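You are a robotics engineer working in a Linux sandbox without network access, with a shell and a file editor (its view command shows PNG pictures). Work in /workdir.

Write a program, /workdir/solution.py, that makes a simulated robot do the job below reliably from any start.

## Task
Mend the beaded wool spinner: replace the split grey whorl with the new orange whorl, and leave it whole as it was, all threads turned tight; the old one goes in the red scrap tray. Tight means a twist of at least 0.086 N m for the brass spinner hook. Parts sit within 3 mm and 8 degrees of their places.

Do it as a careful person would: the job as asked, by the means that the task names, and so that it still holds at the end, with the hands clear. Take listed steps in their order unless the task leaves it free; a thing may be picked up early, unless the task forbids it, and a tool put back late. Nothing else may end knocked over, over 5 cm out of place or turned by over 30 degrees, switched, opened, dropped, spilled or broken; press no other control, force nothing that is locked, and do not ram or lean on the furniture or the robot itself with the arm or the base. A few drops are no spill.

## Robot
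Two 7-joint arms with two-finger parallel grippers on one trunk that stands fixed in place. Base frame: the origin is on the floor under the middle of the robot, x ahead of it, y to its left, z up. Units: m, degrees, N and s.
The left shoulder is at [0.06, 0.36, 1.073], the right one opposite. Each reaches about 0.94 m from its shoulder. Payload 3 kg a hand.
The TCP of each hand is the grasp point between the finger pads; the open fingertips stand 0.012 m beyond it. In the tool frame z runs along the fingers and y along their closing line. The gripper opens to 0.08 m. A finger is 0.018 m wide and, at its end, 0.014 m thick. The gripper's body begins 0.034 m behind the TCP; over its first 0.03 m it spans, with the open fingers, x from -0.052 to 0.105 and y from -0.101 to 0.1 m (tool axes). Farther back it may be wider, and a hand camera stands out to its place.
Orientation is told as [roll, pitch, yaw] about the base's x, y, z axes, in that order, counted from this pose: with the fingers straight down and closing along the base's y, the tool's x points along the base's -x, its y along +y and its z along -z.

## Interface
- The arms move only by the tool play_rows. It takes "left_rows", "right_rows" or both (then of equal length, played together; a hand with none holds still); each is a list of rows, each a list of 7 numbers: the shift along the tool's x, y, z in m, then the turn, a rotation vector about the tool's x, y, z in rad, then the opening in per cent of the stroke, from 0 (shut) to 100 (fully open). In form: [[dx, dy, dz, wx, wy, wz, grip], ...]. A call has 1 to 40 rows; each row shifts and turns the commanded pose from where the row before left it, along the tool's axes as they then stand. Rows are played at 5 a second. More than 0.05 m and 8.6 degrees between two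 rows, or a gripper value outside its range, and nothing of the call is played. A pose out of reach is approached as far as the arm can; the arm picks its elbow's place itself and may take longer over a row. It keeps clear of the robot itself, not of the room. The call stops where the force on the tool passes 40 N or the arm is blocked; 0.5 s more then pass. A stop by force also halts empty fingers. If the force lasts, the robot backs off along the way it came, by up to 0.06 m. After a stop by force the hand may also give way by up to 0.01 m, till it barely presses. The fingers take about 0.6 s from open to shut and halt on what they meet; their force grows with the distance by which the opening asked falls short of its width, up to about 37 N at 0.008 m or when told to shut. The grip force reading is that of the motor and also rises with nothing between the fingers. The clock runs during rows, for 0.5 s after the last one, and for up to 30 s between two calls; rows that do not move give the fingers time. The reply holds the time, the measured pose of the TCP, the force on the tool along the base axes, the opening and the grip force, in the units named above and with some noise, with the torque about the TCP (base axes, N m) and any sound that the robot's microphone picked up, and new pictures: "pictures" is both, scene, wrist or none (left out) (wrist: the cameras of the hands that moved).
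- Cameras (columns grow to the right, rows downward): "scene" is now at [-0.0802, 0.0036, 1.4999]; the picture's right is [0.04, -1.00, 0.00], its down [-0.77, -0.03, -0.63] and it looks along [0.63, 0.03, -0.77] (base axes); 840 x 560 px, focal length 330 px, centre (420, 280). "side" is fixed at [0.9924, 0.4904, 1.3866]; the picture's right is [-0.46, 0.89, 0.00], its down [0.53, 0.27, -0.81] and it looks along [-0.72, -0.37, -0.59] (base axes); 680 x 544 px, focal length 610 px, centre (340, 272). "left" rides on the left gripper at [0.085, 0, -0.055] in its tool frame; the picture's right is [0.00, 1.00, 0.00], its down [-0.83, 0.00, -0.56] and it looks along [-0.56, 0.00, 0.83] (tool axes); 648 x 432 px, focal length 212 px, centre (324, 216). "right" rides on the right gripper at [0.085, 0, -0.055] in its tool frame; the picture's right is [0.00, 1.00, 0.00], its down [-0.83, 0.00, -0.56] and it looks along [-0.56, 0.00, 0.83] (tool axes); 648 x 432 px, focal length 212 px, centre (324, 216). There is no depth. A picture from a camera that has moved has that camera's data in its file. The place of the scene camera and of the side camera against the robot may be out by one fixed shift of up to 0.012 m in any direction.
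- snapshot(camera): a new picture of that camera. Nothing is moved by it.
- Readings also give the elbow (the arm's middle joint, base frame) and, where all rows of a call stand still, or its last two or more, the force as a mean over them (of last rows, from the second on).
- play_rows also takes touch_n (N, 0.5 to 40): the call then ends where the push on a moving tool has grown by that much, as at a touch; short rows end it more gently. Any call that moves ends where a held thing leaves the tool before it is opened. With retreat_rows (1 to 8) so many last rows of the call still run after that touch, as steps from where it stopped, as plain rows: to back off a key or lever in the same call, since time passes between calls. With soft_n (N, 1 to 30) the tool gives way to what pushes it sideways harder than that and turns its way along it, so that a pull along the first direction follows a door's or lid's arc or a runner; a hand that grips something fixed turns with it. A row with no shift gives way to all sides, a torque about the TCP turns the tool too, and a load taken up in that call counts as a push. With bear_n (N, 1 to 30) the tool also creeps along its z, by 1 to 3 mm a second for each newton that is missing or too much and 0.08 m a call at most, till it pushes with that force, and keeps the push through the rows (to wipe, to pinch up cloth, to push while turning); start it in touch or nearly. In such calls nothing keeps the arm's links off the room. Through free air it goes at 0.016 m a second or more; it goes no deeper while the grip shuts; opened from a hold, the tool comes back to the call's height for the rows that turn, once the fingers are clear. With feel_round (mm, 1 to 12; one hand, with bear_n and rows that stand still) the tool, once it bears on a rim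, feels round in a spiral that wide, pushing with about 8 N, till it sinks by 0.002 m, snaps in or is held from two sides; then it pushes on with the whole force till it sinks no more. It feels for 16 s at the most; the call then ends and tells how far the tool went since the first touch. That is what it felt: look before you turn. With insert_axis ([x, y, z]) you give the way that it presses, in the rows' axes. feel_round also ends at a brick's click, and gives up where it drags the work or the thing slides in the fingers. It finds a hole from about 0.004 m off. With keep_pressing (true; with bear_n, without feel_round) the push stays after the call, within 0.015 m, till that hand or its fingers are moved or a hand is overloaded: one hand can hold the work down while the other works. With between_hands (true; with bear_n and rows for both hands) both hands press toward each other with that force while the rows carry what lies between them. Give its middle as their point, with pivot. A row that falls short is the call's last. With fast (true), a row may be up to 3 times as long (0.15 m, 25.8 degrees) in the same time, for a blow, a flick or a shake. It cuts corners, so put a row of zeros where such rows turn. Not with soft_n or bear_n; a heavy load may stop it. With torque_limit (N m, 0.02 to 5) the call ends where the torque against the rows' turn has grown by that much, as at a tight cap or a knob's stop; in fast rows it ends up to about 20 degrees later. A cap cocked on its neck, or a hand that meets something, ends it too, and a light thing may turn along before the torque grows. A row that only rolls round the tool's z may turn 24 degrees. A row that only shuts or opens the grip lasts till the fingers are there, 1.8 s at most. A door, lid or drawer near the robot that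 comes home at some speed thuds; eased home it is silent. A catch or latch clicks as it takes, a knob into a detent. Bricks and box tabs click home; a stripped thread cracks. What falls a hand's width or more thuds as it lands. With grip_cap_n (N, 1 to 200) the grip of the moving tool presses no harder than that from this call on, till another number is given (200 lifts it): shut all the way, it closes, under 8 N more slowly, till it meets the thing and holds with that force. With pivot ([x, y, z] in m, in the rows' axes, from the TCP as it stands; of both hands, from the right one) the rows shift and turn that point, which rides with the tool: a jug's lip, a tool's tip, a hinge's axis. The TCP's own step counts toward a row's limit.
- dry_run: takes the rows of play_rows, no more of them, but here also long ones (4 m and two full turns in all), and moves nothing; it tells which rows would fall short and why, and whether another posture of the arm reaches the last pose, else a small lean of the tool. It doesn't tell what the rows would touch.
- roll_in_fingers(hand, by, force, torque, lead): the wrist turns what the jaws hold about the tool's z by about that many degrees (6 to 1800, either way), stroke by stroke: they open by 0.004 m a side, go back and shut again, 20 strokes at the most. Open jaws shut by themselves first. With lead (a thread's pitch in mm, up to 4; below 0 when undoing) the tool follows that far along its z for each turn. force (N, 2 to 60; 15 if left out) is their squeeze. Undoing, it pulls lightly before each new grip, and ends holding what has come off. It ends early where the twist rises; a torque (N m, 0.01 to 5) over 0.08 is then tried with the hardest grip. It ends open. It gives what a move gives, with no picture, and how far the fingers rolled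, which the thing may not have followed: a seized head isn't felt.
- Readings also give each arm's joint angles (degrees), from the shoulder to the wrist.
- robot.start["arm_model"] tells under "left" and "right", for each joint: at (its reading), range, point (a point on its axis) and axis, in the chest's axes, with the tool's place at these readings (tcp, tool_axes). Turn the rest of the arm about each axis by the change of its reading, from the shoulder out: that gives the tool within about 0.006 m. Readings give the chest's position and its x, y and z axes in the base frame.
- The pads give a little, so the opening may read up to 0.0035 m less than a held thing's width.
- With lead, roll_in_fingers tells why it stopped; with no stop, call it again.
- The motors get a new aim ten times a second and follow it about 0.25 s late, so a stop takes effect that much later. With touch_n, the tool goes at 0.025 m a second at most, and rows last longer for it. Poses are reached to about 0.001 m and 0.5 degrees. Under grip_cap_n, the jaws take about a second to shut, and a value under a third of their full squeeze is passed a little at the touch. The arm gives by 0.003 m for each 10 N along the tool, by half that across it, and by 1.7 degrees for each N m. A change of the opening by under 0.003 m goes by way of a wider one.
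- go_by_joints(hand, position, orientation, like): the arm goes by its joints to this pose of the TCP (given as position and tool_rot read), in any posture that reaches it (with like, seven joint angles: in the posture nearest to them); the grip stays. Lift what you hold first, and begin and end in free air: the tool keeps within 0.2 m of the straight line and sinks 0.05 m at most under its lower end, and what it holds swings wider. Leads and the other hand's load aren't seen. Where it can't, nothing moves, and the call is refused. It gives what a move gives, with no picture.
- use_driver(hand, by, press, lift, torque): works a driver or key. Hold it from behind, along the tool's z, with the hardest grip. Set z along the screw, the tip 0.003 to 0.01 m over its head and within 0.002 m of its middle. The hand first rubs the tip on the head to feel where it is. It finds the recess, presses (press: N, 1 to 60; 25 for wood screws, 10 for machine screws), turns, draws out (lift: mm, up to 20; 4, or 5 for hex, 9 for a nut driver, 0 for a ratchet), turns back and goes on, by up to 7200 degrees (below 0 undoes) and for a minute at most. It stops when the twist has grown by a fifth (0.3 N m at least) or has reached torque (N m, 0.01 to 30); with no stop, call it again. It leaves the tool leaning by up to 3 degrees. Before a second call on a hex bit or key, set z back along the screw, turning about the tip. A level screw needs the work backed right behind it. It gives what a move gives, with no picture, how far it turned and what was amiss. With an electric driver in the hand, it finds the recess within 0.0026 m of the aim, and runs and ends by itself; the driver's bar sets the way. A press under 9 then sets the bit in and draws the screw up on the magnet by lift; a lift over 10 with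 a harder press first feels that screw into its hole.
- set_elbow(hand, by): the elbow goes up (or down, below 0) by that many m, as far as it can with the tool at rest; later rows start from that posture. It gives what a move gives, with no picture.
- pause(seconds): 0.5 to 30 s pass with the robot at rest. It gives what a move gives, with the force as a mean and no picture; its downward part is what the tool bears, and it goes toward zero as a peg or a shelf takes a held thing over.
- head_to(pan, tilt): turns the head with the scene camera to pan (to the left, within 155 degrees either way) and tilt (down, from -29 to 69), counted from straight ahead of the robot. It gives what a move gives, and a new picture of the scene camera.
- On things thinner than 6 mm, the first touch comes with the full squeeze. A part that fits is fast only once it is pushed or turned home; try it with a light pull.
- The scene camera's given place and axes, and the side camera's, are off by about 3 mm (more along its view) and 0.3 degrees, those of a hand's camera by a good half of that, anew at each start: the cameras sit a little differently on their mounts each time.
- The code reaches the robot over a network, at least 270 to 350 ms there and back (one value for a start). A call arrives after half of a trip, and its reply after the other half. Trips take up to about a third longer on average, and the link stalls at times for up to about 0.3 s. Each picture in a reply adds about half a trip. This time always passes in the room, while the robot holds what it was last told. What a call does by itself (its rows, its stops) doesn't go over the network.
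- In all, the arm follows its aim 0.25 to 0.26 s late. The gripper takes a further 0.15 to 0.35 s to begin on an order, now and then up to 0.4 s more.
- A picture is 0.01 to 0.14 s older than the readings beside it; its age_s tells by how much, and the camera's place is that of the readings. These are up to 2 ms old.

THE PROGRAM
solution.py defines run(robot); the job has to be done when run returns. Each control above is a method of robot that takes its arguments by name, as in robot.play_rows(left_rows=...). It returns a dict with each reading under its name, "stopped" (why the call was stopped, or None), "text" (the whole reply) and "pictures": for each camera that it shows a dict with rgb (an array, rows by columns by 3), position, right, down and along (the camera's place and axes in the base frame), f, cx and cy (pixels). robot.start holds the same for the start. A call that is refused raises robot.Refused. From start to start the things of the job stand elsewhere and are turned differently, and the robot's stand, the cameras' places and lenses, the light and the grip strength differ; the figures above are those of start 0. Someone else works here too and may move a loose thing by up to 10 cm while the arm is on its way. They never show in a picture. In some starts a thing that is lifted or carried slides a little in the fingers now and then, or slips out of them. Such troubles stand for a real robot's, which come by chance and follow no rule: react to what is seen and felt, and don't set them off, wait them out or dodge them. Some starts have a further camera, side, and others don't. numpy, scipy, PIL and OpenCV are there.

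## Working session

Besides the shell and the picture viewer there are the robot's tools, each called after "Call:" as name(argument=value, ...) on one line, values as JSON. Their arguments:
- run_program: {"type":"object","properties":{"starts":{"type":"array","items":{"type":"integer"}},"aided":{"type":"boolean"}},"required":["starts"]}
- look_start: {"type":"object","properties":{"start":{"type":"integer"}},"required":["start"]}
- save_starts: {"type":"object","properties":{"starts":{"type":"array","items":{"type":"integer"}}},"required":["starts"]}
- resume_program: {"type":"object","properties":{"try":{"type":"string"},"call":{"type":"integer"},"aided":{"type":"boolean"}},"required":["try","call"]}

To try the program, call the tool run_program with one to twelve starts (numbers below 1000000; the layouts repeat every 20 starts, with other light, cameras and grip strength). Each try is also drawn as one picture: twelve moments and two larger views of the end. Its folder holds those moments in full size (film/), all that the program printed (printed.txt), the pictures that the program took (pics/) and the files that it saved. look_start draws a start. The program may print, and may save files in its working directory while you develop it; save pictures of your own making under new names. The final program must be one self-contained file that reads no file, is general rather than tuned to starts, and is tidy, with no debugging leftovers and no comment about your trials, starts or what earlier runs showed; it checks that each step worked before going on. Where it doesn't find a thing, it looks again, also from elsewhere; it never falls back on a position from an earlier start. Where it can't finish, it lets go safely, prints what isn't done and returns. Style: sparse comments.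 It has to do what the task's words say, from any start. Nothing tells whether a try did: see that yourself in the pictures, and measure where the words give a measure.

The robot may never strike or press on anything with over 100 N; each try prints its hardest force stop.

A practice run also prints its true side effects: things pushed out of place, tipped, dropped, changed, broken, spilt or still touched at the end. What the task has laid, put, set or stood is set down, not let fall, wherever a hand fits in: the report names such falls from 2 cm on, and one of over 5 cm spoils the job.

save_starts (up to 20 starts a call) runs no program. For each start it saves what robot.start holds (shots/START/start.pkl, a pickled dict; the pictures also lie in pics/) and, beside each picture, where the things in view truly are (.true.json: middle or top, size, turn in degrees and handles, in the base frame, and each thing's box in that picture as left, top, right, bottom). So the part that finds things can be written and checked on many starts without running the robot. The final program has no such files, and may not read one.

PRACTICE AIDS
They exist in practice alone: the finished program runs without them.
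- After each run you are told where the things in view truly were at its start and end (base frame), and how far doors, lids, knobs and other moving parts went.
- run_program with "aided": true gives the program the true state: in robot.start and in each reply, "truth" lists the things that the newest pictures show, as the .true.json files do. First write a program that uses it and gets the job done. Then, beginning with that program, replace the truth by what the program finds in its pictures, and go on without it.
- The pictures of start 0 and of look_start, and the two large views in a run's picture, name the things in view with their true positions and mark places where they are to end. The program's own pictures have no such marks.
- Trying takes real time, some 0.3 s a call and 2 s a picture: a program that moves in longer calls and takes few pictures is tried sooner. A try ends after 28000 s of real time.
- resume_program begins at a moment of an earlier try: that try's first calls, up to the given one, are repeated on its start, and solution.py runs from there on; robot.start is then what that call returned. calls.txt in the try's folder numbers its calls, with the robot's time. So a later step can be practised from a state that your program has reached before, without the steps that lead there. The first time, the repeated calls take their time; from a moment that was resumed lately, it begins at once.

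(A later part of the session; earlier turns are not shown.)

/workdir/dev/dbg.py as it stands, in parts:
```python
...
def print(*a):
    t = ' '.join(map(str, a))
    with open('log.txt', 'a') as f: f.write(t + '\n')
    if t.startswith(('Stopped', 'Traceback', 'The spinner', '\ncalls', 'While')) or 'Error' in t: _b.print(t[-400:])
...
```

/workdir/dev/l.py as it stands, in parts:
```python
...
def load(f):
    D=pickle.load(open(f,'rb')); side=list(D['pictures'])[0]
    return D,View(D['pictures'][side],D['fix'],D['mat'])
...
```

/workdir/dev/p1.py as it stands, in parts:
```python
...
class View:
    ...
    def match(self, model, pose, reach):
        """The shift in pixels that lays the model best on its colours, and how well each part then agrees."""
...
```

Call:
run_program(starts=[200,201,202,203,204,205,206,207,208,209,210,211])

```text
start 200: the program ran to its end; ended at 1069 s after 556 calls; force stops 0; side effects: none; picture: runs/036_start200/film.png
truly, at the start (base frame, m): new orange whorl middle [0.488, 0.153, 0.755], turned 140.0 degrees; purple spinner bead middle [0.532, 0.112, 0.884], turned -135.0 degrees; pink spinner bead middle [0.532, 0.112, 0.898], turned -135.0 degrees; brass spinner hook middle [0.532, 0.112, 0.92], turned -135.0 degrees; split grey whorl middle [0.532, 0.112, 0.87], turned -135.0 degrees; red scrap tray inside top [0.625, 0.163, 0.752], turned -135.0 degrees; spinner shaft middle [0.532, 0.112, 0.83], turned -135.0 degrees; red scrap tray middle [0.625, 0.163, 0.759], turned -135.0 degrees; brown mending board middle [0.535, 0.115, 0.766], turned -135.0 degrees
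truly, at the end (base frame, m): new orange whorl middle [0.533, 0.111, 0.87], turned 160.0 degrees; purple spinner bead middle [0.533, 0.111, 0.884], turned -28.0 degrees; pink spinner bead middle [0.533, 0.111, 0.898], turned 51.0 degrees; brass spinner hook middle [0.533, 0.111, 0.92], turned 107.0 degrees; split grey whorl middle [0.627, 0.162, 0.759], turned -146.0 degrees; red scrap tray inside top [0.626, 0.162, 0.752], turned -135.0 degrees
Could not put on the new orange whorl: it is no longer where it was seen. Trying again.
The spinner is mended.

start 201: the program ran to its end; ended at 1044 s after 548 calls; force stops 0; side effects: none; picture: runs/036_start201/film.png
truly, at the start (base frame, m): new orange whorl middle [0.591, -0.062, 0.756], turned -66.0 degrees; purple spinner bead middle [0.567, 0.006, 0.884], turned -135.0 degrees; pink spinner bead middle [0.567, 0.006, 0.898], turned -135.0 degrees; brass spinner hook middle [0.567, 0.006, 0.92], turned -135.0 degrees; split grey whorl middle [0.567, 0.006, 0.87], turned -135.0 degrees; red scrap tray inside top [0.66, 0.057, 0.752], turned -135.0 degrees; spinner shaft middle [0.567, 0.006, 0.83], turned -135.0 degrees; red scrap tray middle [0.66, 0.057, 0.759], turned -135.0 degrees; brown mending board middle [0.571, 0.009, 0.766], turned -135.0 degrees
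truly, at the end (base frame, m): new orange whorl middle [0.568, 0.006, 0.87], turned -66.0 degrees; purple spinner bead middle [0.568, 0.006, 0.884], turned -23.0 degrees; pink spinner bead middle [0.568, 0.006, 0.898], turned -36.0 degrees; brass spinner hook middle [0.568, 0.006, 0.92], turned 124.0 degrees; split grey whorl middle [0.664, 0.059, 0.759], turned -134.0 degrees; red scrap tray inside top [0.662, 0.058, 0.752], turned -135.0 degrees
The spinner is mended.

start 202: the program ran to its end; ended at 699 s after 371 calls; force stops 0; side effects: sp purple on the floor; picture: runs/036_start202/film.png
truly, at the start (base frame, m): new orange whorl middle [0.455, -0.037, 0.755], turned -79.0 degrees; purple spinner bead middle [0.532, 0.041, 0.884], turned -135.0 degrees; pink spinner bead middle [0.532, 0.041, 0.898], turned -135.0 degrees; brass spinner hook middle [0.532, 0.041, 0.92], turned -135.0 degrees; split grey whorl middle [0.532, 0.041, 0.87], turned -135.0 degrees; red scrap tray inside top [0.625, 0.092, 0.752], turned -135.0 degrees; spinner shaft middle [0.532, 0.041, 0.83], turned -135.0 degrees; red scrap tray middle [0.625, 0.092, 0.759], turned -135.0 degrees; yellow beaded t-shirt middle [0.813, 0.308, 0.762], its own corners (two of the hem, then the upper outer ends) [[0.741, 0.315, 0.756], [0.765, 0.336, 0.741], [0.795, 0.285, 0.741], [0.848, 0.419, 0.741]], the middle of its top edge [0.848, 0.295, 0.744], 23% lying open; brown mending board middle [0.535, 0.045, 0.766], turned -135.0 degrees
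truly, at the end (base frame, m): new orange whorl middle [0.532, 0.041, 0.87], turned -80.0 degrees; purple spinner bead middle [0.261, -0.174, 0.009], turned 130.0 degrees; pink spinner bead middle [0.434, 0.02, 0.755], turned 22.0 degrees; brass spinner hook middle [0.572, 0.15, 0.763], turned -36.0 degrees; split grey whorl middle [0.625, 0.092, 0.759], turned -126.0 degrees; red scrap tray inside top [0.625, 0.092, 0.752], turned -135.0 degrees
Could not put on the new orange whorl: it is no longer in the fingers. Trying again.
Could not put on the purple bead: it is no longer in the fingers. Trying again.
Stopped: the purple bead was not found. Not done: put on the purple bead; put on the pink bead; screw on the hook; tighten the hook; stand the spinner upright; see that the grey whorl lies in the tray.

start 203: the program ran to its end; ended at 1014 s after 557 calls; force stops 0; side effects: none; picture: runs/036_start203/film.png
truly, at the start (base frame, m): new orange whorl middle [0.507, -0.026, 0.755], turned 162.0 degrees; purple spinner bead middle [0.567, 0.006, 0.884], turned -135.0 degrees; pink spinner bead middle [0.567, 0.006, 0.898], turned -135.0 degrees; brass spinner hook middle [0.567, 0.006, 0.92], turned -135.0 degrees; split grey whorl middle [0.567, 0.006, 0.87], turned -135.0 degrees; red scrap tray inside top [0.66, 0.057, 0.752], turned -135.0 degrees; spinner shaft middle [0.567, 0.006, 0.83], turned -135.0 degrees; yellow beaded t-shirt middle [0.848, 0.273, 0.762], its own corners (two of the hem, then the upper outer ends) [[0.776, 0.28, 0.756], [0.801, 0.301, 0.741], [0.83, 0.25, 0.741], [0.883, 0.384, 0.741]], the middle of its top edge [0.884, 0.259, 0.744], 23% lying open; red scrap tray middle [0.66, 0.057, 0.759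], turned -135.0 degrees; brown mending board middle [0.571, 0.009, 0.766], turned -135.0 degrees
truly, at the end (base frame, m): new orange whorl middle [0.567, 0.005, 0.87], turned 168.0 degrees; purple spinner bead middle [0.567, 0.005, 0.884], turned 103.0 degrees; pink spinner bead middle [0.567, 0.005, 0.898], turned -21.0 degrees; brass spinner hook middle [0.568, 0.005, 0.92], turned -80.0 degrees; split grey whorl middle [0.662, 0.057, 0.759], turned -133.0 degrees; red scrap tray inside top [0.66, 0.057, 0.752], turned -135.0 degrees
The spinner is mended.

start 204: the program ran to its end; ended at 1006 s after 552 calls; force stops 0; side effects: none; picture: runs/036_start204/film.png
truly, at the start (base frame, m): new orange whorl middle [0.557, -0.097, 0.756], turned -91.0 degrees; purple spinner bead middle [0.567, 0.006, 0.884], turned -135.0 degrees; pink spinner bead middle [0.567, 0.006, 0.898], turned -135.0 degrees; brass spinner hook middle [0.567, 0.006, 0.92], turned -135.0 degrees; split grey whorl middle [0.567, 0.006, 0.87], turned -135.0 degrees; red scrap tray inside top [0.66, 0.057, 0.752], turned -135.0 degrees; spinner shaft middle [0.567, 0.006, 0.83], turned -135.0 degrees; brown mending board middle [0.571, 0.009, 0.766], turned -135.0 degrees; red scrap tray middle [0.66, 0.057, 0.759], turned -135.0 degrees
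truly, at the end (base frame, m): new orange whorl middle [0.569, 0.005, 0.87], turned -90.0 degrees; purple spinner bead middle [0.569, 0.005, 0.884], turned -58.0 degrees; pink spinner bead middle [0.569, 0.005, 0.898], turned -21.0 degrees; brass spinner hook middle [0.569, 0.005, 0.92], turned 132.0 degrees; split grey whorl middle [0.661, 0.056, 0.759], turned -149.0 degrees; red scrap tray inside top [0.661, 0.057, 0.752], turned -135.0 degrees
The spinner is mended.

start 205: the program ran to its end; ended at 976 s after 550 calls; force stops 0; side effects: none; picture: runs/036_start205/film.png
truly, at the start (base frame, m): new orange whorl middle [0.588, 0.118, 0.756], turned 13.0 degrees; purple spinner bead middle [0.602, 0.041, 0.884], turned -135.0 degrees; pink spinner bead middle [0.602, 0.041, 0.898], turned -135.0 degrees; brass spinner hook middle [0.602, 0.041, 0.92], turned -135.0 degrees; split grey whorl middle [0.602, 0.041, 0.87], turned -135.0 degrees; red scrap tray inside top [0.696, 0.092, 0.752], turned -135.0 degrees; spinner shaft middle [0.602, 0.041, 0.83], turned -135.0 degrees; brown mending board middle [0.606, 0.045, 0.766], turned -135.0 degrees; red scrap tray middle [0.696, 0.092, 0.759], turned -135.0 degrees
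truly, at the end (base frame, m): new orange whorl middle [0.602, 0.04, 0.87], turned 8.0 degrees; purple spinner bead middle [0.603, 0.04, 0.884], turned -50.0 degrees; pink spinner bead middle [0.603, 0.039, 0.898], turned 18.0 degrees; brass spinner hook middle [0.603, 0.04, 0.92], turned 106.0 degrees; split grey whorl middle [0.694, 0.09, 0.759], turned -156.0 degrees; red scrap tray inside top [0.696, 0.091, 0.752], turned -135.0 degrees
The spinner is mended.

start 206: the program ran to its end; ended at 1029 s after 544 calls; force stops 0; side effects: none; picture: runs/036_start206/film.png
truly, at the start (base frame, m): new orange whorl middle [0.484, 0.012, 0.755], turned -71.0 degrees; purple spinner bead middle [0.567, 0.006, 0.884], turned -135.0 degrees; pink spinner bead middle [0.567, 0.006, 0.898], turned -135.0 degrees; brass spinner hook middle [0.567, 0.006, 0.92], turned -135.0 degrees; split grey whorl middle [0.567, 0.006, 0.87], turned -135.0 degrees; red scrap tray inside top [0.637, 0.061, 0.754], turned 94.0 degrees; spinner shaft middle [0.567, 0.006, 0.83], turned -135.0 degrees; red scrap tray middle [0.637, 0.061, 0.761], turned 94.0 degrees; yellow beaded t-shirt middle [0.848, 0.273, 0.762], its own corners (two of the hem, then the upper outer ends) [[0.776, 0.28, 0.756], [0.801, 0.301, 0.741], [0.83, 0.25, 0.741], [0.883, 0.384, 0.741]], the middle of its top edge [0.884, 0.259, 0.744], 23% lying open
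truly, at the end (base frame, m): new orange whorl middle [0.565, 0.006, 0.87], turned -73.0 degrees; purple spinner bead middle [0.565, 0.006, 0.884], turned 55.0 degrees; pink spinner bead middle [0.565, 0.006, 0.898], turned 74.0 degrees; brass spinner hook middle [0.565, 0.006, 0.92], turned 93.0 degrees; split grey whorl middle [0.636, 0.062, 0.761], turned -83.0 degrees; red scrap tray inside top [0.635, 0.061, 0.754], turned 94.0 degrees
The spinner is mended.

start 207: the program ran to its end; ended at 1045 s after 596 calls; force stops 0; side effects: none; picture: runs/036_start207/film.png
truly, at the start (base frame, m): new orange whorl middle [0.602, -0.012, 0.755], turned 56.0 degrees; purple spinner bead middle [0.673, -0.03, 0.884], turned -135.0 degrees; pink spinner bead middle [0.673, -0.03, 0.898], turned -135.0 degrees; brass spinner hook middle [0.673, -0.03, 0.92], turned -135.0 degrees; split grey whorl middle [0.673, -0.03, 0.87], turned -135.0 degrees; red scrap tray inside top [0.767, 0.021, 0.752], turned -135.0 degrees; spinner shaft middle [0.673, -0.03, 0.83], turned -135.0 degrees
truly, at the end (base frame, m): new orange whorl middle [0.672, -0.03, 0.87], turned -68.0 degrees; purple spinner bead middle [0.672, -0.03, 0.884], turned -156.0 degrees; pink spinner bead middle [0.672, -0.03, 0.898], turned -77.0 degrees; brass spinner hook middle [0.672, -0.03, 0.92], turned -20.0 degrees; split grey whorl middle [0.768, 0.02, 0.759], turned -141.0 degrees; red scrap tray inside top [0.766, 0.02, 0.752], turned -135.0 degrees
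The spinner is mended.

start 208: the program ran to its end; ended at 1033 s after 535 calls; force stops 0; side effects: none; picture: runs/036_start208/film.png
truly, at the start (base frame, m): new orange whorl middle [0.548, -0.005, 0.755], turned 150.0 degrees; purple spinner bead middle [0.602, -0.03, 0.884], turned -135.0 degrees; pink spinner bead middle [0.602, -0.03, 0.898], turned -135.0 degrees; brass spinner hook middle [0.602, -0.03, 0.92], turned -135.0 degrees; split grey whorl middle [0.602, -0.03, 0.87], turned -135.0 degrees; red scrap tray inside top [0.668, 0.034, 0.752], turned -41.0 degrees; spinner shaft middle [0.602, -0.03, 0.83], turned -135.0 degrees; brown mending board middle [0.606, -0.026, 0.766], turned -135.0 degrees; red scrap tray middle [0.668, 0.034, 0.759], turned -41.0 degrees
truly, at the end (base frame, m): new orange whorl middle [0.601, -0.032, 0.87], turned 155.0 degrees; purple spinner bead middle [0.601, -0.032, 0.884], turned -4.0 degrees; pink spinner bead middle [0.601, -0.032, 0.898], turned 28.0 degrees; brass spinner hook middle [0.601, -0.032, 0.92], turned 91.0 degrees; split grey whorl middle [0.666, 0.034, 0.759], turned -139.0 degrees; red scrap tray inside top [0.666, 0.032, 0.752], turned -41.0 degrees
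The spinner is mended.

start 209: the program ran to its end; ended at 1089 s after 568 calls; force stops 0; side effects: none; picture: runs/036_start209/film.png
truly, at the start (base frame, m): new orange whorl middle [0.623, -0.1, 0.756], turned -88.0 degrees; purple spinner bead middle [0.602, -0.03, 0.884], turned -135.0 degrees; pink spinner bead middle [0.602, -0.03, 0.898], turned -135.0 degrees; brass spinner hook middle [0.602, -0.03, 0.92], turned -135.0 degrees; split grey whorl middle [0.602, -0.03, 0.87], turned -135.0 degrees; red scrap tray inside top [0.696, 0.021, 0.752], turned -135.0 degrees; spinner shaft middle [0.602, -0.03, 0.83], turned -135.0 degrees; red scrap tray middle [0.696, 0.021, 0.759], turned -135.0 degrees; yellow beaded t-shirt middle [0.883, 0.237, 0.762], its own corners (two of the hem, then the upper outer ends) [[0.811, 0.245, 0.756], [0.836, 0.265, 0.741], [0.865, 0.215, 0.741], [0.918, 0.348, 0.741]], the middle of its top edge [0.919, 0.224, 0.744], 23% lying open; brown mending board middle [0.606, -0.026, 0.766], turned -135.0 degrees
truly, at the end (base frame, m): new orange whorl middle [0.6, -0.027, 0.87], turned -91.0 degrees; purple spinner bead middle [0.599, -0.027, 0.884], turned 133.0 degrees; pink spinner bead middle [0.599, -0.027, 0.898], turned -126.0 degrees; brass spinner hook middle [0.599, -0.027, 0.92], turned 122.0 degrees; split grey whorl middle [0.697, 0.022, 0.759], turned -137.0 degrees; red scrap tray inside top [0.696, 0.022, 0.752], turned -135.0 degrees
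The spinner is mended.

start 210: the program ran to its end; ended at 1038 s after 541 calls; force stops 0; side effects: none; picture: runs/036_start210/film.png
truly, at the start (base frame, m): new orange whorl middle [0.595, 0.012, 0.756], turned -175.0 degrees; purple spinner bead middle [0.602, 0.112, 0.884], turned -135.0 degrees; pink spinner bead middle [0.602, 0.112, 0.898], turned -135.0 degrees; brass spinner hook middle [0.602, 0.112, 0.92], turned -135.0 degrees; split grey whorl middle [0.602, 0.112, 0.87], turned -135.0 degrees; red scrap tray inside top [0.696, 0.163, 0.752], turned -135.0 degrees; spinner shaft middle [0.602, 0.112, 0.83], turned -135.0 degrees
truly, at the end (base frame, m): new orange whorl middle [0.604, 0.112, 0.87], turned -171.0 degrees; purple spinner bead middle [0.603, 0.112, 0.884], turned 133.0 degrees; pink spinner bead middle [0.603, 0.112, 0.898], turned -66.0 degrees; brass spinner hook middle [0.603, 0.112, 0.92], turned 129.0 degrees; split grey whorl middle [0.696, 0.163, 0.759], turned -160.0 degrees; red scrap tray inside top [0.696, 0.163, 0.752], turned -135.0 degrees
The spinner is mended.

start 211: the program ran to its end; ended at 1036 s after 560 calls; force stops 0; side effects: none; picture: runs/036_start211/film.png
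truly, at the start (base frame, m): new orange whorl middle [0.618, 0.049, 0.755], turned 35.0 degrees; purple spinner bead middle [0.602, 0.112, 0.884], turned -135.0 degrees; pink spinner bead middle [0.602, 0.112, 0.898], turned -135.0 degrees; brass spinner hook middle [0.602, 0.112, 0.92], turned -135.0 degrees; split grey whorl middle [0.602, 0.112, 0.87], turned -135.0 degrees; red scrap tray inside top [0.666, 0.171, 0.752], turned 55.0 degrees; spinner shaft middle [0.602, 0.112, 0.83], turned -135.0 degrees; red scrap tray middle [0.666, 0.171, 0.759], turned 55.0 degrees; brown mending board middle [0.606, 0.115, 0.766], turned -135.0 degrees
truly, at the end (base frame, m): new orange whorl middle [0.602, 0.11, 0.87], turned 37.0 degrees; purple spinner bead middle [0.602, 0.11, 0.884], turned 160.0 degrees; pink spinner bead middle [0.603, 0.11, 0.898], turned -48.0 degrees; brass spinner hook middle [0.603, 0.111, 0.92], turned 106.0 degrees; split grey whorl middle [0.667, 0.17, 0.759], turned -137.0 degrees; red scrap tray inside top [0.666, 0.17, 0.752], turned 55.0 degrees
The spinner is mended.
```

```bash
cd /workdir; cp solution.py dev/final_v1.py; cat runs/036_start202/printed.txt; ls runs/036_start202 runs/036_start202/pics | head -100 | tr '\n' ' '; sed -n '255,345p' runs/036_start202/calls.txt | tr '\n' ';'
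```

```text
Could not put on the new orange whorl: it is no longer in the fingers. Trying again.
Could not put on the purple bead: it is no longer in the fingers. Trying again.
Stopped: the purple bead was not found. Not done: put on the purple bead; put on the pink bead; screw on the hook; tighten the hook; stand the spinner upright; see that the grey whorl lies in the tray.
runs/036_start202: calls.txt film film.png pics printed.txt solution.py  runs/036_start202/pics: 000_left.json 000_left.png 000_right.json 000_right.png 000_scene.json 000_scene.png 000_side.json 000_side.png 005_left.json 005_left.png 007_left.json 007_left.png 010_left.json 010_left.png 012_left.json 012_left.png 015_left.json 015_left.png 017_left.json 017_left.png 020_left.json 020_left.png 023_left.json 023_left.png 026_left.json 026_left.png 028_left.json 028_left.png 031_left.json 031_left.png 033_left.json 033_left.png 047_left.json 047_left.png 049_left.json 049_left.png 070_left.json 070_left.png 072_left.json 072_left.png 104_left.json 104_left.png 106_left.json 106_left.png 145_left.json 145_left.png 155_left.json 155_left.png 164_left.json 164_left.png 166_left.json 166_left.png 168_left.json 168_left.png 170_left.json 170_left.png 173_left.json 173_left.png 179_left.json 179_left.png 185_left.json 185_left.png 194_left.json 194_left.png 196_left.json 196_left.png 198_left.json 198_left.png 201_left.json 201_left.png 203_left.json 203_left.png 211_left.json 211_left.png 217_left.json 217_left.png 227_left.json 227_left.png 229_left.json 229_left.png 231_left.json 231_left.png 234_left.json 234_left.png 236_left.json 236_left.png 246_left.json 246_left.png 252_left.json 252_left.png 256_left.json 255 491.3 s play_rows;256 491.6 s snapshot;257 494.0 s play_rows;258 498.2 s play_rows;259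 499.8 s play_rows;260 500.2 s snapshot;261 504.4 s play_rows;262 504.8 s snapshot;263 505.3 s snapshot;264 507.9 s play_rows;265 508.2 s snapshot;266 509.5 s play_rows;267 510.5 s play_rows;268 511.6 s play_rows;269 513.5 s play_rows;270 513.9 s snapshot;271 515.6 s play_rows;272 517.3 s play_rows;273 518.9 s play_rows;274 522.0 s play_rows;275 522.3 s snapshot;276 525.7 s play_rows;277 526.2 s snapshot;278 527.7 s play_rows;279 530.0 s play_rows;280 531.1 s play_rows;281 532.2 s play_rows;282 533.2 s play_rows;283 534.2 s play_rows;284 535.3 s play_rows;285 539.9 s play_rows;286 543.4 s play_rows;287 545.0 s play_rows;288 546.4 s play_rows;289 548.1 s play_rows;290 551.2 s play_rows;291 551.5 s snapshot;292 554.9 s play_rows;293 555.2 s snapshot;294 557.0 s play_rows;295 557.4 s snapshot;296 561.0 s play_rows;297 561.4 s snapshot;298 565.1 s play_rows;299 565.5 s snapshot;300 570.0 s play_rows;301 574.4 s play_rows;302 575.9 s play_rows;303 576.2 s snapshot;304 580.5 s play_rows;305 580.9 s snapshot;306 581.6 s snapshot;307 583.6 s play_rows;308 584.0 s snapshot;309 585.3 s play_rows;310 586.5 s play_rows;311 586.9 s snapshot;312 588.6 s play_rows;313 590.3 s play_rows;314 591.5 s play_rows;315 592.9 s play_rows;316 594.6 s play_rows;317 597.9 s play_rows;318 598.2 s snapshot;319 601.8 s play_rows;320 602.2 s snapshot;321 605.9 s play_rows;322 606.3 s snapshot;323 610.0 s play_rows;324 610.4 s snapshot;325 613.7 s play_rows;326 614.1 s snapshot;327 616.4 s play_rows;328 616.7 s snapshot;329 620.4 s play_rows;330 620.7 s snapshot;331 624.4 s play_rows;332 624.7 s snapshot;333 631.1 s play_rows;334 631.5 s snapshot;335 634.8 s play_rows;336 635.1 s snapshot;337 636.7 s play_rows;338 637.1 s snapshot;339 640.8 s play_rows;340 641.2 s snapshot;341 644.8 s play_rows;342 645.1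 s snapshot;343 647.2 s play_rows;344 647.6 s snapshot;345 650.8 s play_rows;
```

View /workdir/runs/036_start202/film.png

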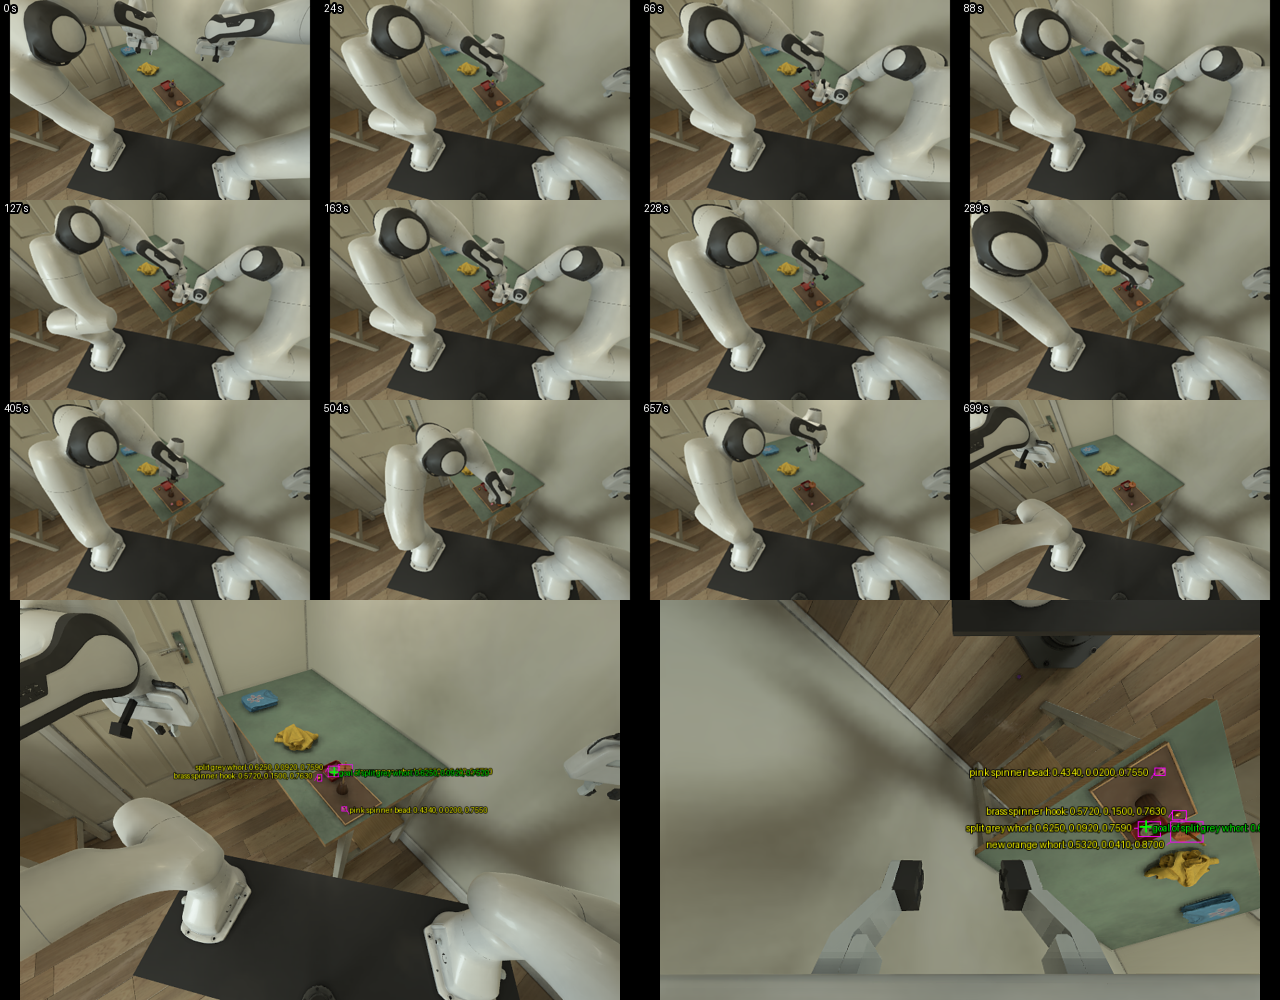

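```bash
cd /workdir; ls runs/036_start202/pics/*.png | sed 's/.*\///' | tr '\n' ' ' | cut -c700-1600; python - <<'EOF'
import cv2,glob,numpy as np
fs=sorted(glob.glob('runs/036_start202/pics/*_left.png'))
sel=[f for f in fs if 268<=int(f.split('/')[-1][:3])<=285 or 325<=int(f.split('/')[-1][:3])<=372]
print([f[-12:-9] for f in sel])
T=[]
for f in sel[:20]:
    im=cv2.imread(f)[100:420,124:524]; im=cv2.resize(im,None,fx=.8,fy=.8,interpolation=cv2.INTER_AREA); cv2.putText(im,f[-12:-9],(4,14),0,.5,(255,255,255),1); T.append(im)
while len(T)%4: T.append(T[0]*0)
cv2.imwrite('pics/v.png',np.vstack([np.hstack(T[i:i+4]) for i in range(0,len(T),4)]))
EOF
```

```text
.png 283_left.png 285_left.png 288_left.png 295_left.png 297_left.png 299_left.png 303_left.png 306_left.png 307_left.png 309_left.png 314_left.png 319_left.png 321_left.png 336_left.png 338_left.png 340_left.png 343_left.png 345_left.png 349_left.png 351_left.png 352_left.png 354_left.png 357_left.png 365_left.png 367_left.png 369_left.png 371_left.png 373_left.png 375_left.png 377_left.png 380_left.png 382_left.png 384_left.png 386_left.png 388_left.png 390_left.png 392_left.png 394_left.png 396_left.png 398_left.png 401_left.png 403_left.png 405_left.png 407_left.png 409_left.png 411_left.png 413_left.png 415_left.png 417_left.png 420_left.png 
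['269', '271', '273', '276', '280', '282', '283', '285', '336', '338', '340', '343', '345', '349', '351', '352', '354', '357', '365', '367', '369', '371']
```

View /workdir/pics/v.png

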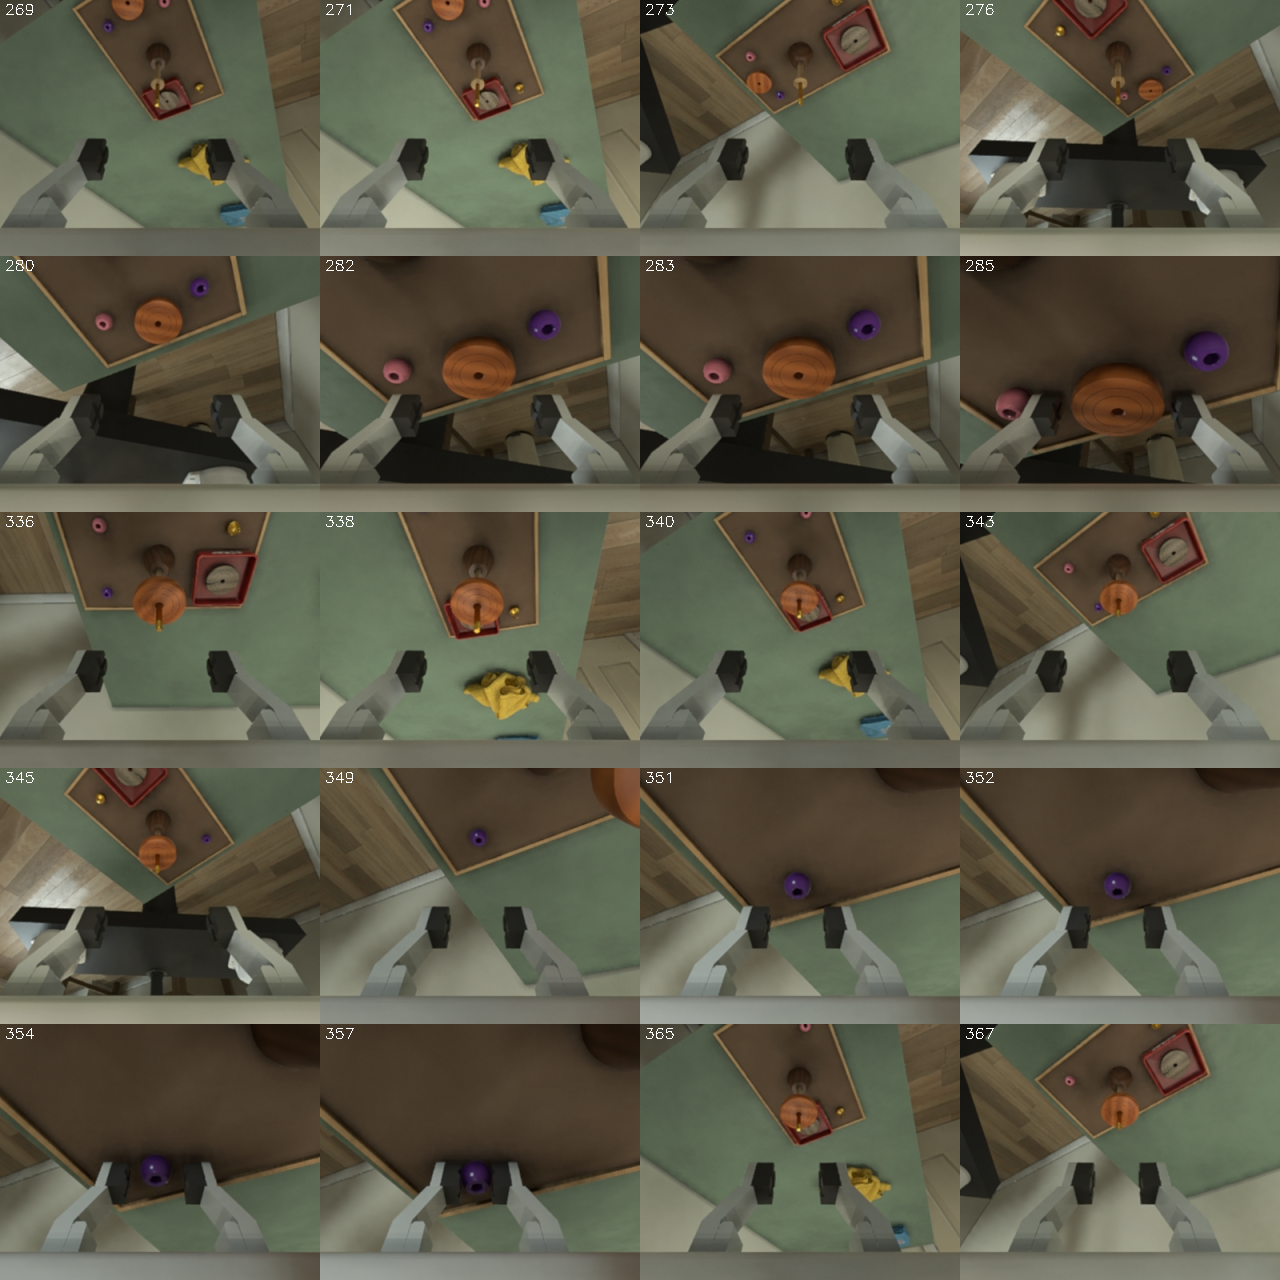

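```bash
cd /workdir; cat dev/inject.py; cat > /tmp/a.py <<'EOF'
import pickle, sys, glob, re, numpy as np
np.set_printoptions(suppress=True, precision=3)
KEY = dict(hook='brass spinner hook', pink='pink spinner bead', purple='purple spinner bead', grey='split grey whorl', orange='new orange whorl')
for d in sorted(glob.glob('runs/0[123]*')):
    try: L=open(d+'/log.txt').read().split('\n')
    except Exception: continue
    for i,l in enumerate(L):
        if 'no longer in the fingers' in l:
            name=[n for n in KEY if n in l]
            prev=[x for x in L[max(0,i-5):i] if 'DROP' in x or 'left the tool;' in x]
            call=next((int(m.group(1)) for x in L[i:] for m in [re.match(r'#(\d+)',x)] if m),None)
            end=None
            if name and call:
                for f in sorted(glob.glob(d+'/q*.pkl')):
                    if int(f[-8:-4])>call:
                        q=pickle.load(open(f,'rb')); T={t['name']:t for t in q.get('truth') or []}
                        if KEY[name[0]] in T:
                            t=T[KEY[name[0]]]; end=(np.array(t['centre'])-q['collar'], t['tilt']); break
            print(d[5:], name, call, [re.sub(r'stop left.*tool;','',p)[:75] for p in prev[:1]], '->', end)
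EOF
python /tmp/a.py
```

```text
_go = Job.go
def _dropping_go(self, goal, yaw=None, pitch=None, **options):
    rng = _S.setdefault('rng', np.random.default_rng(int(abs(self.collar[0] * 1e7 + self.collar[1] * 1e9)) if self.collar is not None else 0))
    w = self.worker; done = _S.setdefault('dropped', [])
    if self.held and len(done) < 4 and self.held not in done and max(w.aim[2], goal[2]) > 0.9 and rng.random() < 0.17:
        t = rng.random(); y = w.yaw if yaw is None else yaw; p = w.pitch if pitch is None else pitch
        w.move(w.aim + t * (goal - w.aim), w.yaw + t * (y - w.yaw), w.pitch + t * (p - w.pitch))
        done.append(self.held); print(f"#{_S['calls']} DROP {self.held} at {w.position - self.collar} stack {self.stack}")
        w.jaws(w.width + 0.006); w.jaws(0)
    return _go(self, goal, yaw, pitch, **options)
Job.go = _dropping_go
021_start46 ['hook', 'grey'] None [] -> None
021_start51 ['grey'] 202 ["  !! #201 t378.7 play_rows ['stopped in row 2 (left hand): the held thing l"] -> (array([-0.003, -0.001,  0.007]), 1)
021_start55 ['hook'] 198 ["  !! #197 t362.4 play_rows ['stopped in row 4 (left hand): the held thing l"] -> (array([-0.068, -0.012, -0.105]), 90)
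028_start108 ['purple'] 308 ['  ## #305   p [0.6012, -0.0267, 0.9357] rot [0.0, -0.1, 12.1] F_tool [-0.  '] -> (array([-0.002,  0.002,  0.021]), 2)
030_start110 ['pink'] 152 ["#148 DROP pink at [-0.0615 -0.0182  0.0983] stack ['grey', 'purple']"] -> (array([-0.061, -0.018, -0.108]), 0)
030_start110 ['purple'] 174 ["#170 DROP purple at [-0.0477 -0.0157  0.0987] stack ['grey']"] -> (array([-0.09 ,  0.019, -0.108]), 180)
030_start110 ['grey'] 199 ['#195 DROP grey at [0.0358 0.0196 0.0978] stack []'] -> (array([ 0.086,  0.057, -0.104]), 0)
030_start110 ['orange'] 230 ['#226 DROP orange at [ 0.0138 -0.0141  0.0982] stack []'] -> (array([ 0.069, -0.082, -0.109]), 19)
030_start110 ['orange'] 250 ['  ## #249   p [0.6771, 0.0258, 0.7772] rot [-1.5, -5.7, 70.2] F_tool [ -1.2'] -> (array([ 0.091, -0.1  , -0.116]), 0)
030_start111 ['hook'] 126 ["#122 DROP hook at [-0.002 -0.001  0.077] stack ['grey', 'purple', 'pink']"] -> (array([-0.02 , -0.022,  0.022]), 92)
030_start113 ['hook'] 132 ["#128 DROP hook at [-0.0129 -0.0388  0.0985] stack ['grey', 'purple', 'pink'"] -> (array([-0.012, -0.037, -0.1  ]), 0)
030_start113 ['pink'] 156 ["#152 DROP pink at [0.0002 0.0002 0.0755] stack ['grey', 'purple']"] -> (array([-0.001,  0.001,  0.035]), 0)
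030_start113 ['orange'] 276 ['#272 DROP orange at [ 0.0005 -0.0004  0.097 ] stack []'] -> (array([ 0.163, -0.169, -0.116]), 0)
030_start113 ['purple'] 352 ["#348 DROP purple at [ 0.007  -0.0103  0.098 ] stack ['orange']"] -> (array([ 0.006, -0.011,  0.021]), 0)
030_start114 ['grey'] 209 ['#205 DROP grey at [0.0953 0.0508 0.0829] stack []'] -> (array([ 0.094,  0.05 , -0.104]), 0)
030_start114 ['purple'] 280 ["#276 DROP purple at [ 0.0064 -0.0195  0.0963] stack ['orange']"] -> (array([ 0.007, -0.021,  0.021]), 1)
030_start114 ['pink'] 434 ["#430 DROP pink at [ 0.0088 -0.0161  0.0946] stack ['orange', 'purple']"] -> (array([ 0.009, -0.016,  0.021]), 2)
030_start115 ['hook'] 128 ["#124 DROP hook at [ 0.0004 -0.0021  0.0835] stack ['grey', 'purple', 'pink'"] -> (array([-0.   , -0.001,  0.063]), 0)
030_start115 ['pink'] 153 ["#149 DROP pink at [-0.03   -0.0821  0.098 ] stack ['grey', 'purple']"] -> (array([-0.03 , -0.083,  0.035]), 0)
030_start116 ['hook'] 125 ["#121 DROP hook at [-0.0303 -0.0958  0.0043] stack ['grey', 'purple', 'pink'"] -> (array([-0.031, -0.096, -0.099]), 0)
030_start116 ['pink'] 150 ["#146 DROP pink at [ 0.0337  0.1054 -0.0314] stack ['grey', 'purple']"] -> (array([ 0.034,  0.105, -0.107]), 0)
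030_start116 ['purple'] 177 ["#173 DROP purple at [0.0179 0.0539 0.1618] stack ['grey']"] -> (array([ 0.018,  0.054, -0.107]), 0)
031_start111 ['hook'] 124 ["#120 DROP hook at [-0.0007 -0.0003  0.077 ] stack ['grey', 'purple', 'pink'"] -> (array([-0.021, -0.043, -0.106]), 90)
031_start111 ['orange'] 255 ['#251 DROP orange at [-0.014  -0.0122  0.0976] stack []'] -> (array([ 0.015, -0.047, -0.099]), 24)
031_start111 ['purple'] 348 ["#344 DROP purple at [-0.0524 -0.094   0.0538] stack ['orange']"] -> (array([-0.06 , -0.066, -0.108]), 0)
031_start111 ['pink'] 416 ["#412 DROP pink at [-0.1008 -0.0328  0.1003] stack ['orange', 'purple']"] -> (array([-0.099, -0.03 , -0.108]), 0)
031_start113 ['hook'] 132 ["#128 DROP hook at [-0.0152 -0.0367  0.098 ] stack ['grey', 'purple', 'pink'"] -> (array([-0.015, -0.037, -0.1  ]), 0)
031_start113 ['pink'] 158 ["#154 DROP pink at [-0.0025 -0.0005  0.076 ] stack ['grey', 'purple']"] -> (array([-0.004,  0.   ,  0.035]), 1)
031_start113 ['orange'] 285 ['#281 DROP orange at [0.0006 0.0009 0.0985] stack []'] -> (array([-0.001,  0.001,  0.007]), 0)
031_start113 ['purple'] 333 ["#329 DROP purple at [ 0.0061 -0.0099  0.0998] stack ['orange']"] -> (array([ 0.232, -0.241, -0.116]), 180)
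031_start114 ['grey'] 229 ['#225 DROP grey at [0.0947 0.0518 0.0814] stack []'] -> (array([ 0.094,  0.052, -0.104]), 0)
031_start114 ['purple'] 309 ["#305 DROP purple at [-0.0007 -0.0078  0.0986] stack ['orange']"] -> (array([-0.076, -0.055, -0.108]), 180)
031_start115 ['hook'] 125 ["#121 DROP hook at [-0.0367 -0.0973 -0.0131] stack ['grey', 'purple', 'pink'"] -> (array([-0.038, -0.099, -0.1  ]), 0)
031_start115 ['purple'] 183 ["#179 DROP purple at [0.0094 0.0294 0.1615] stack ['grey']"] -> (array([-0.237,  1.129, -0.854]), 104)
031_start117 ['purple'] 186 ["#182 DROP purple at [ 0.0016 -0.0001  0.0924] stack ['grey']"] -> (array([ 0.001, -0.001,  0.021]), 0)
031_start117 ['grey'] 268 ['#264 DROP grey at [ 0.0938  0.05   -0.0203] stack []'] -> (array([ 0.093,  0.05 , -0.104]), 0)
031_start117 ['orange'] 307 ['#303 DROP orange at [0.019  0.0067 0.0984] stack []'] -> (array([ 0.049,  0.011, -0.095]), 35)
031_start118 ['grey'] 235 ['#231 DROP grey at [-0.0007 -0.0001  0.0708] stack []'] -> (array([ 0.   , -0.001,  0.007]), 1)
031_start118 ['orange'] 314 ['#310 DROP orange at [-0.0004 -0.0001  0.0994] stack []'] -> (array([-2.382, -1.223, -0.836]), 90)
032_start124 ['grey'] 234 ['  ## #233   p [0.6587, 0.0545, 0.7816] rot [0.0, 2.2, -0.3] F_tool [-0.6 -0'] -> (array([ 0.093,  0.057, -0.103]), 0)
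```

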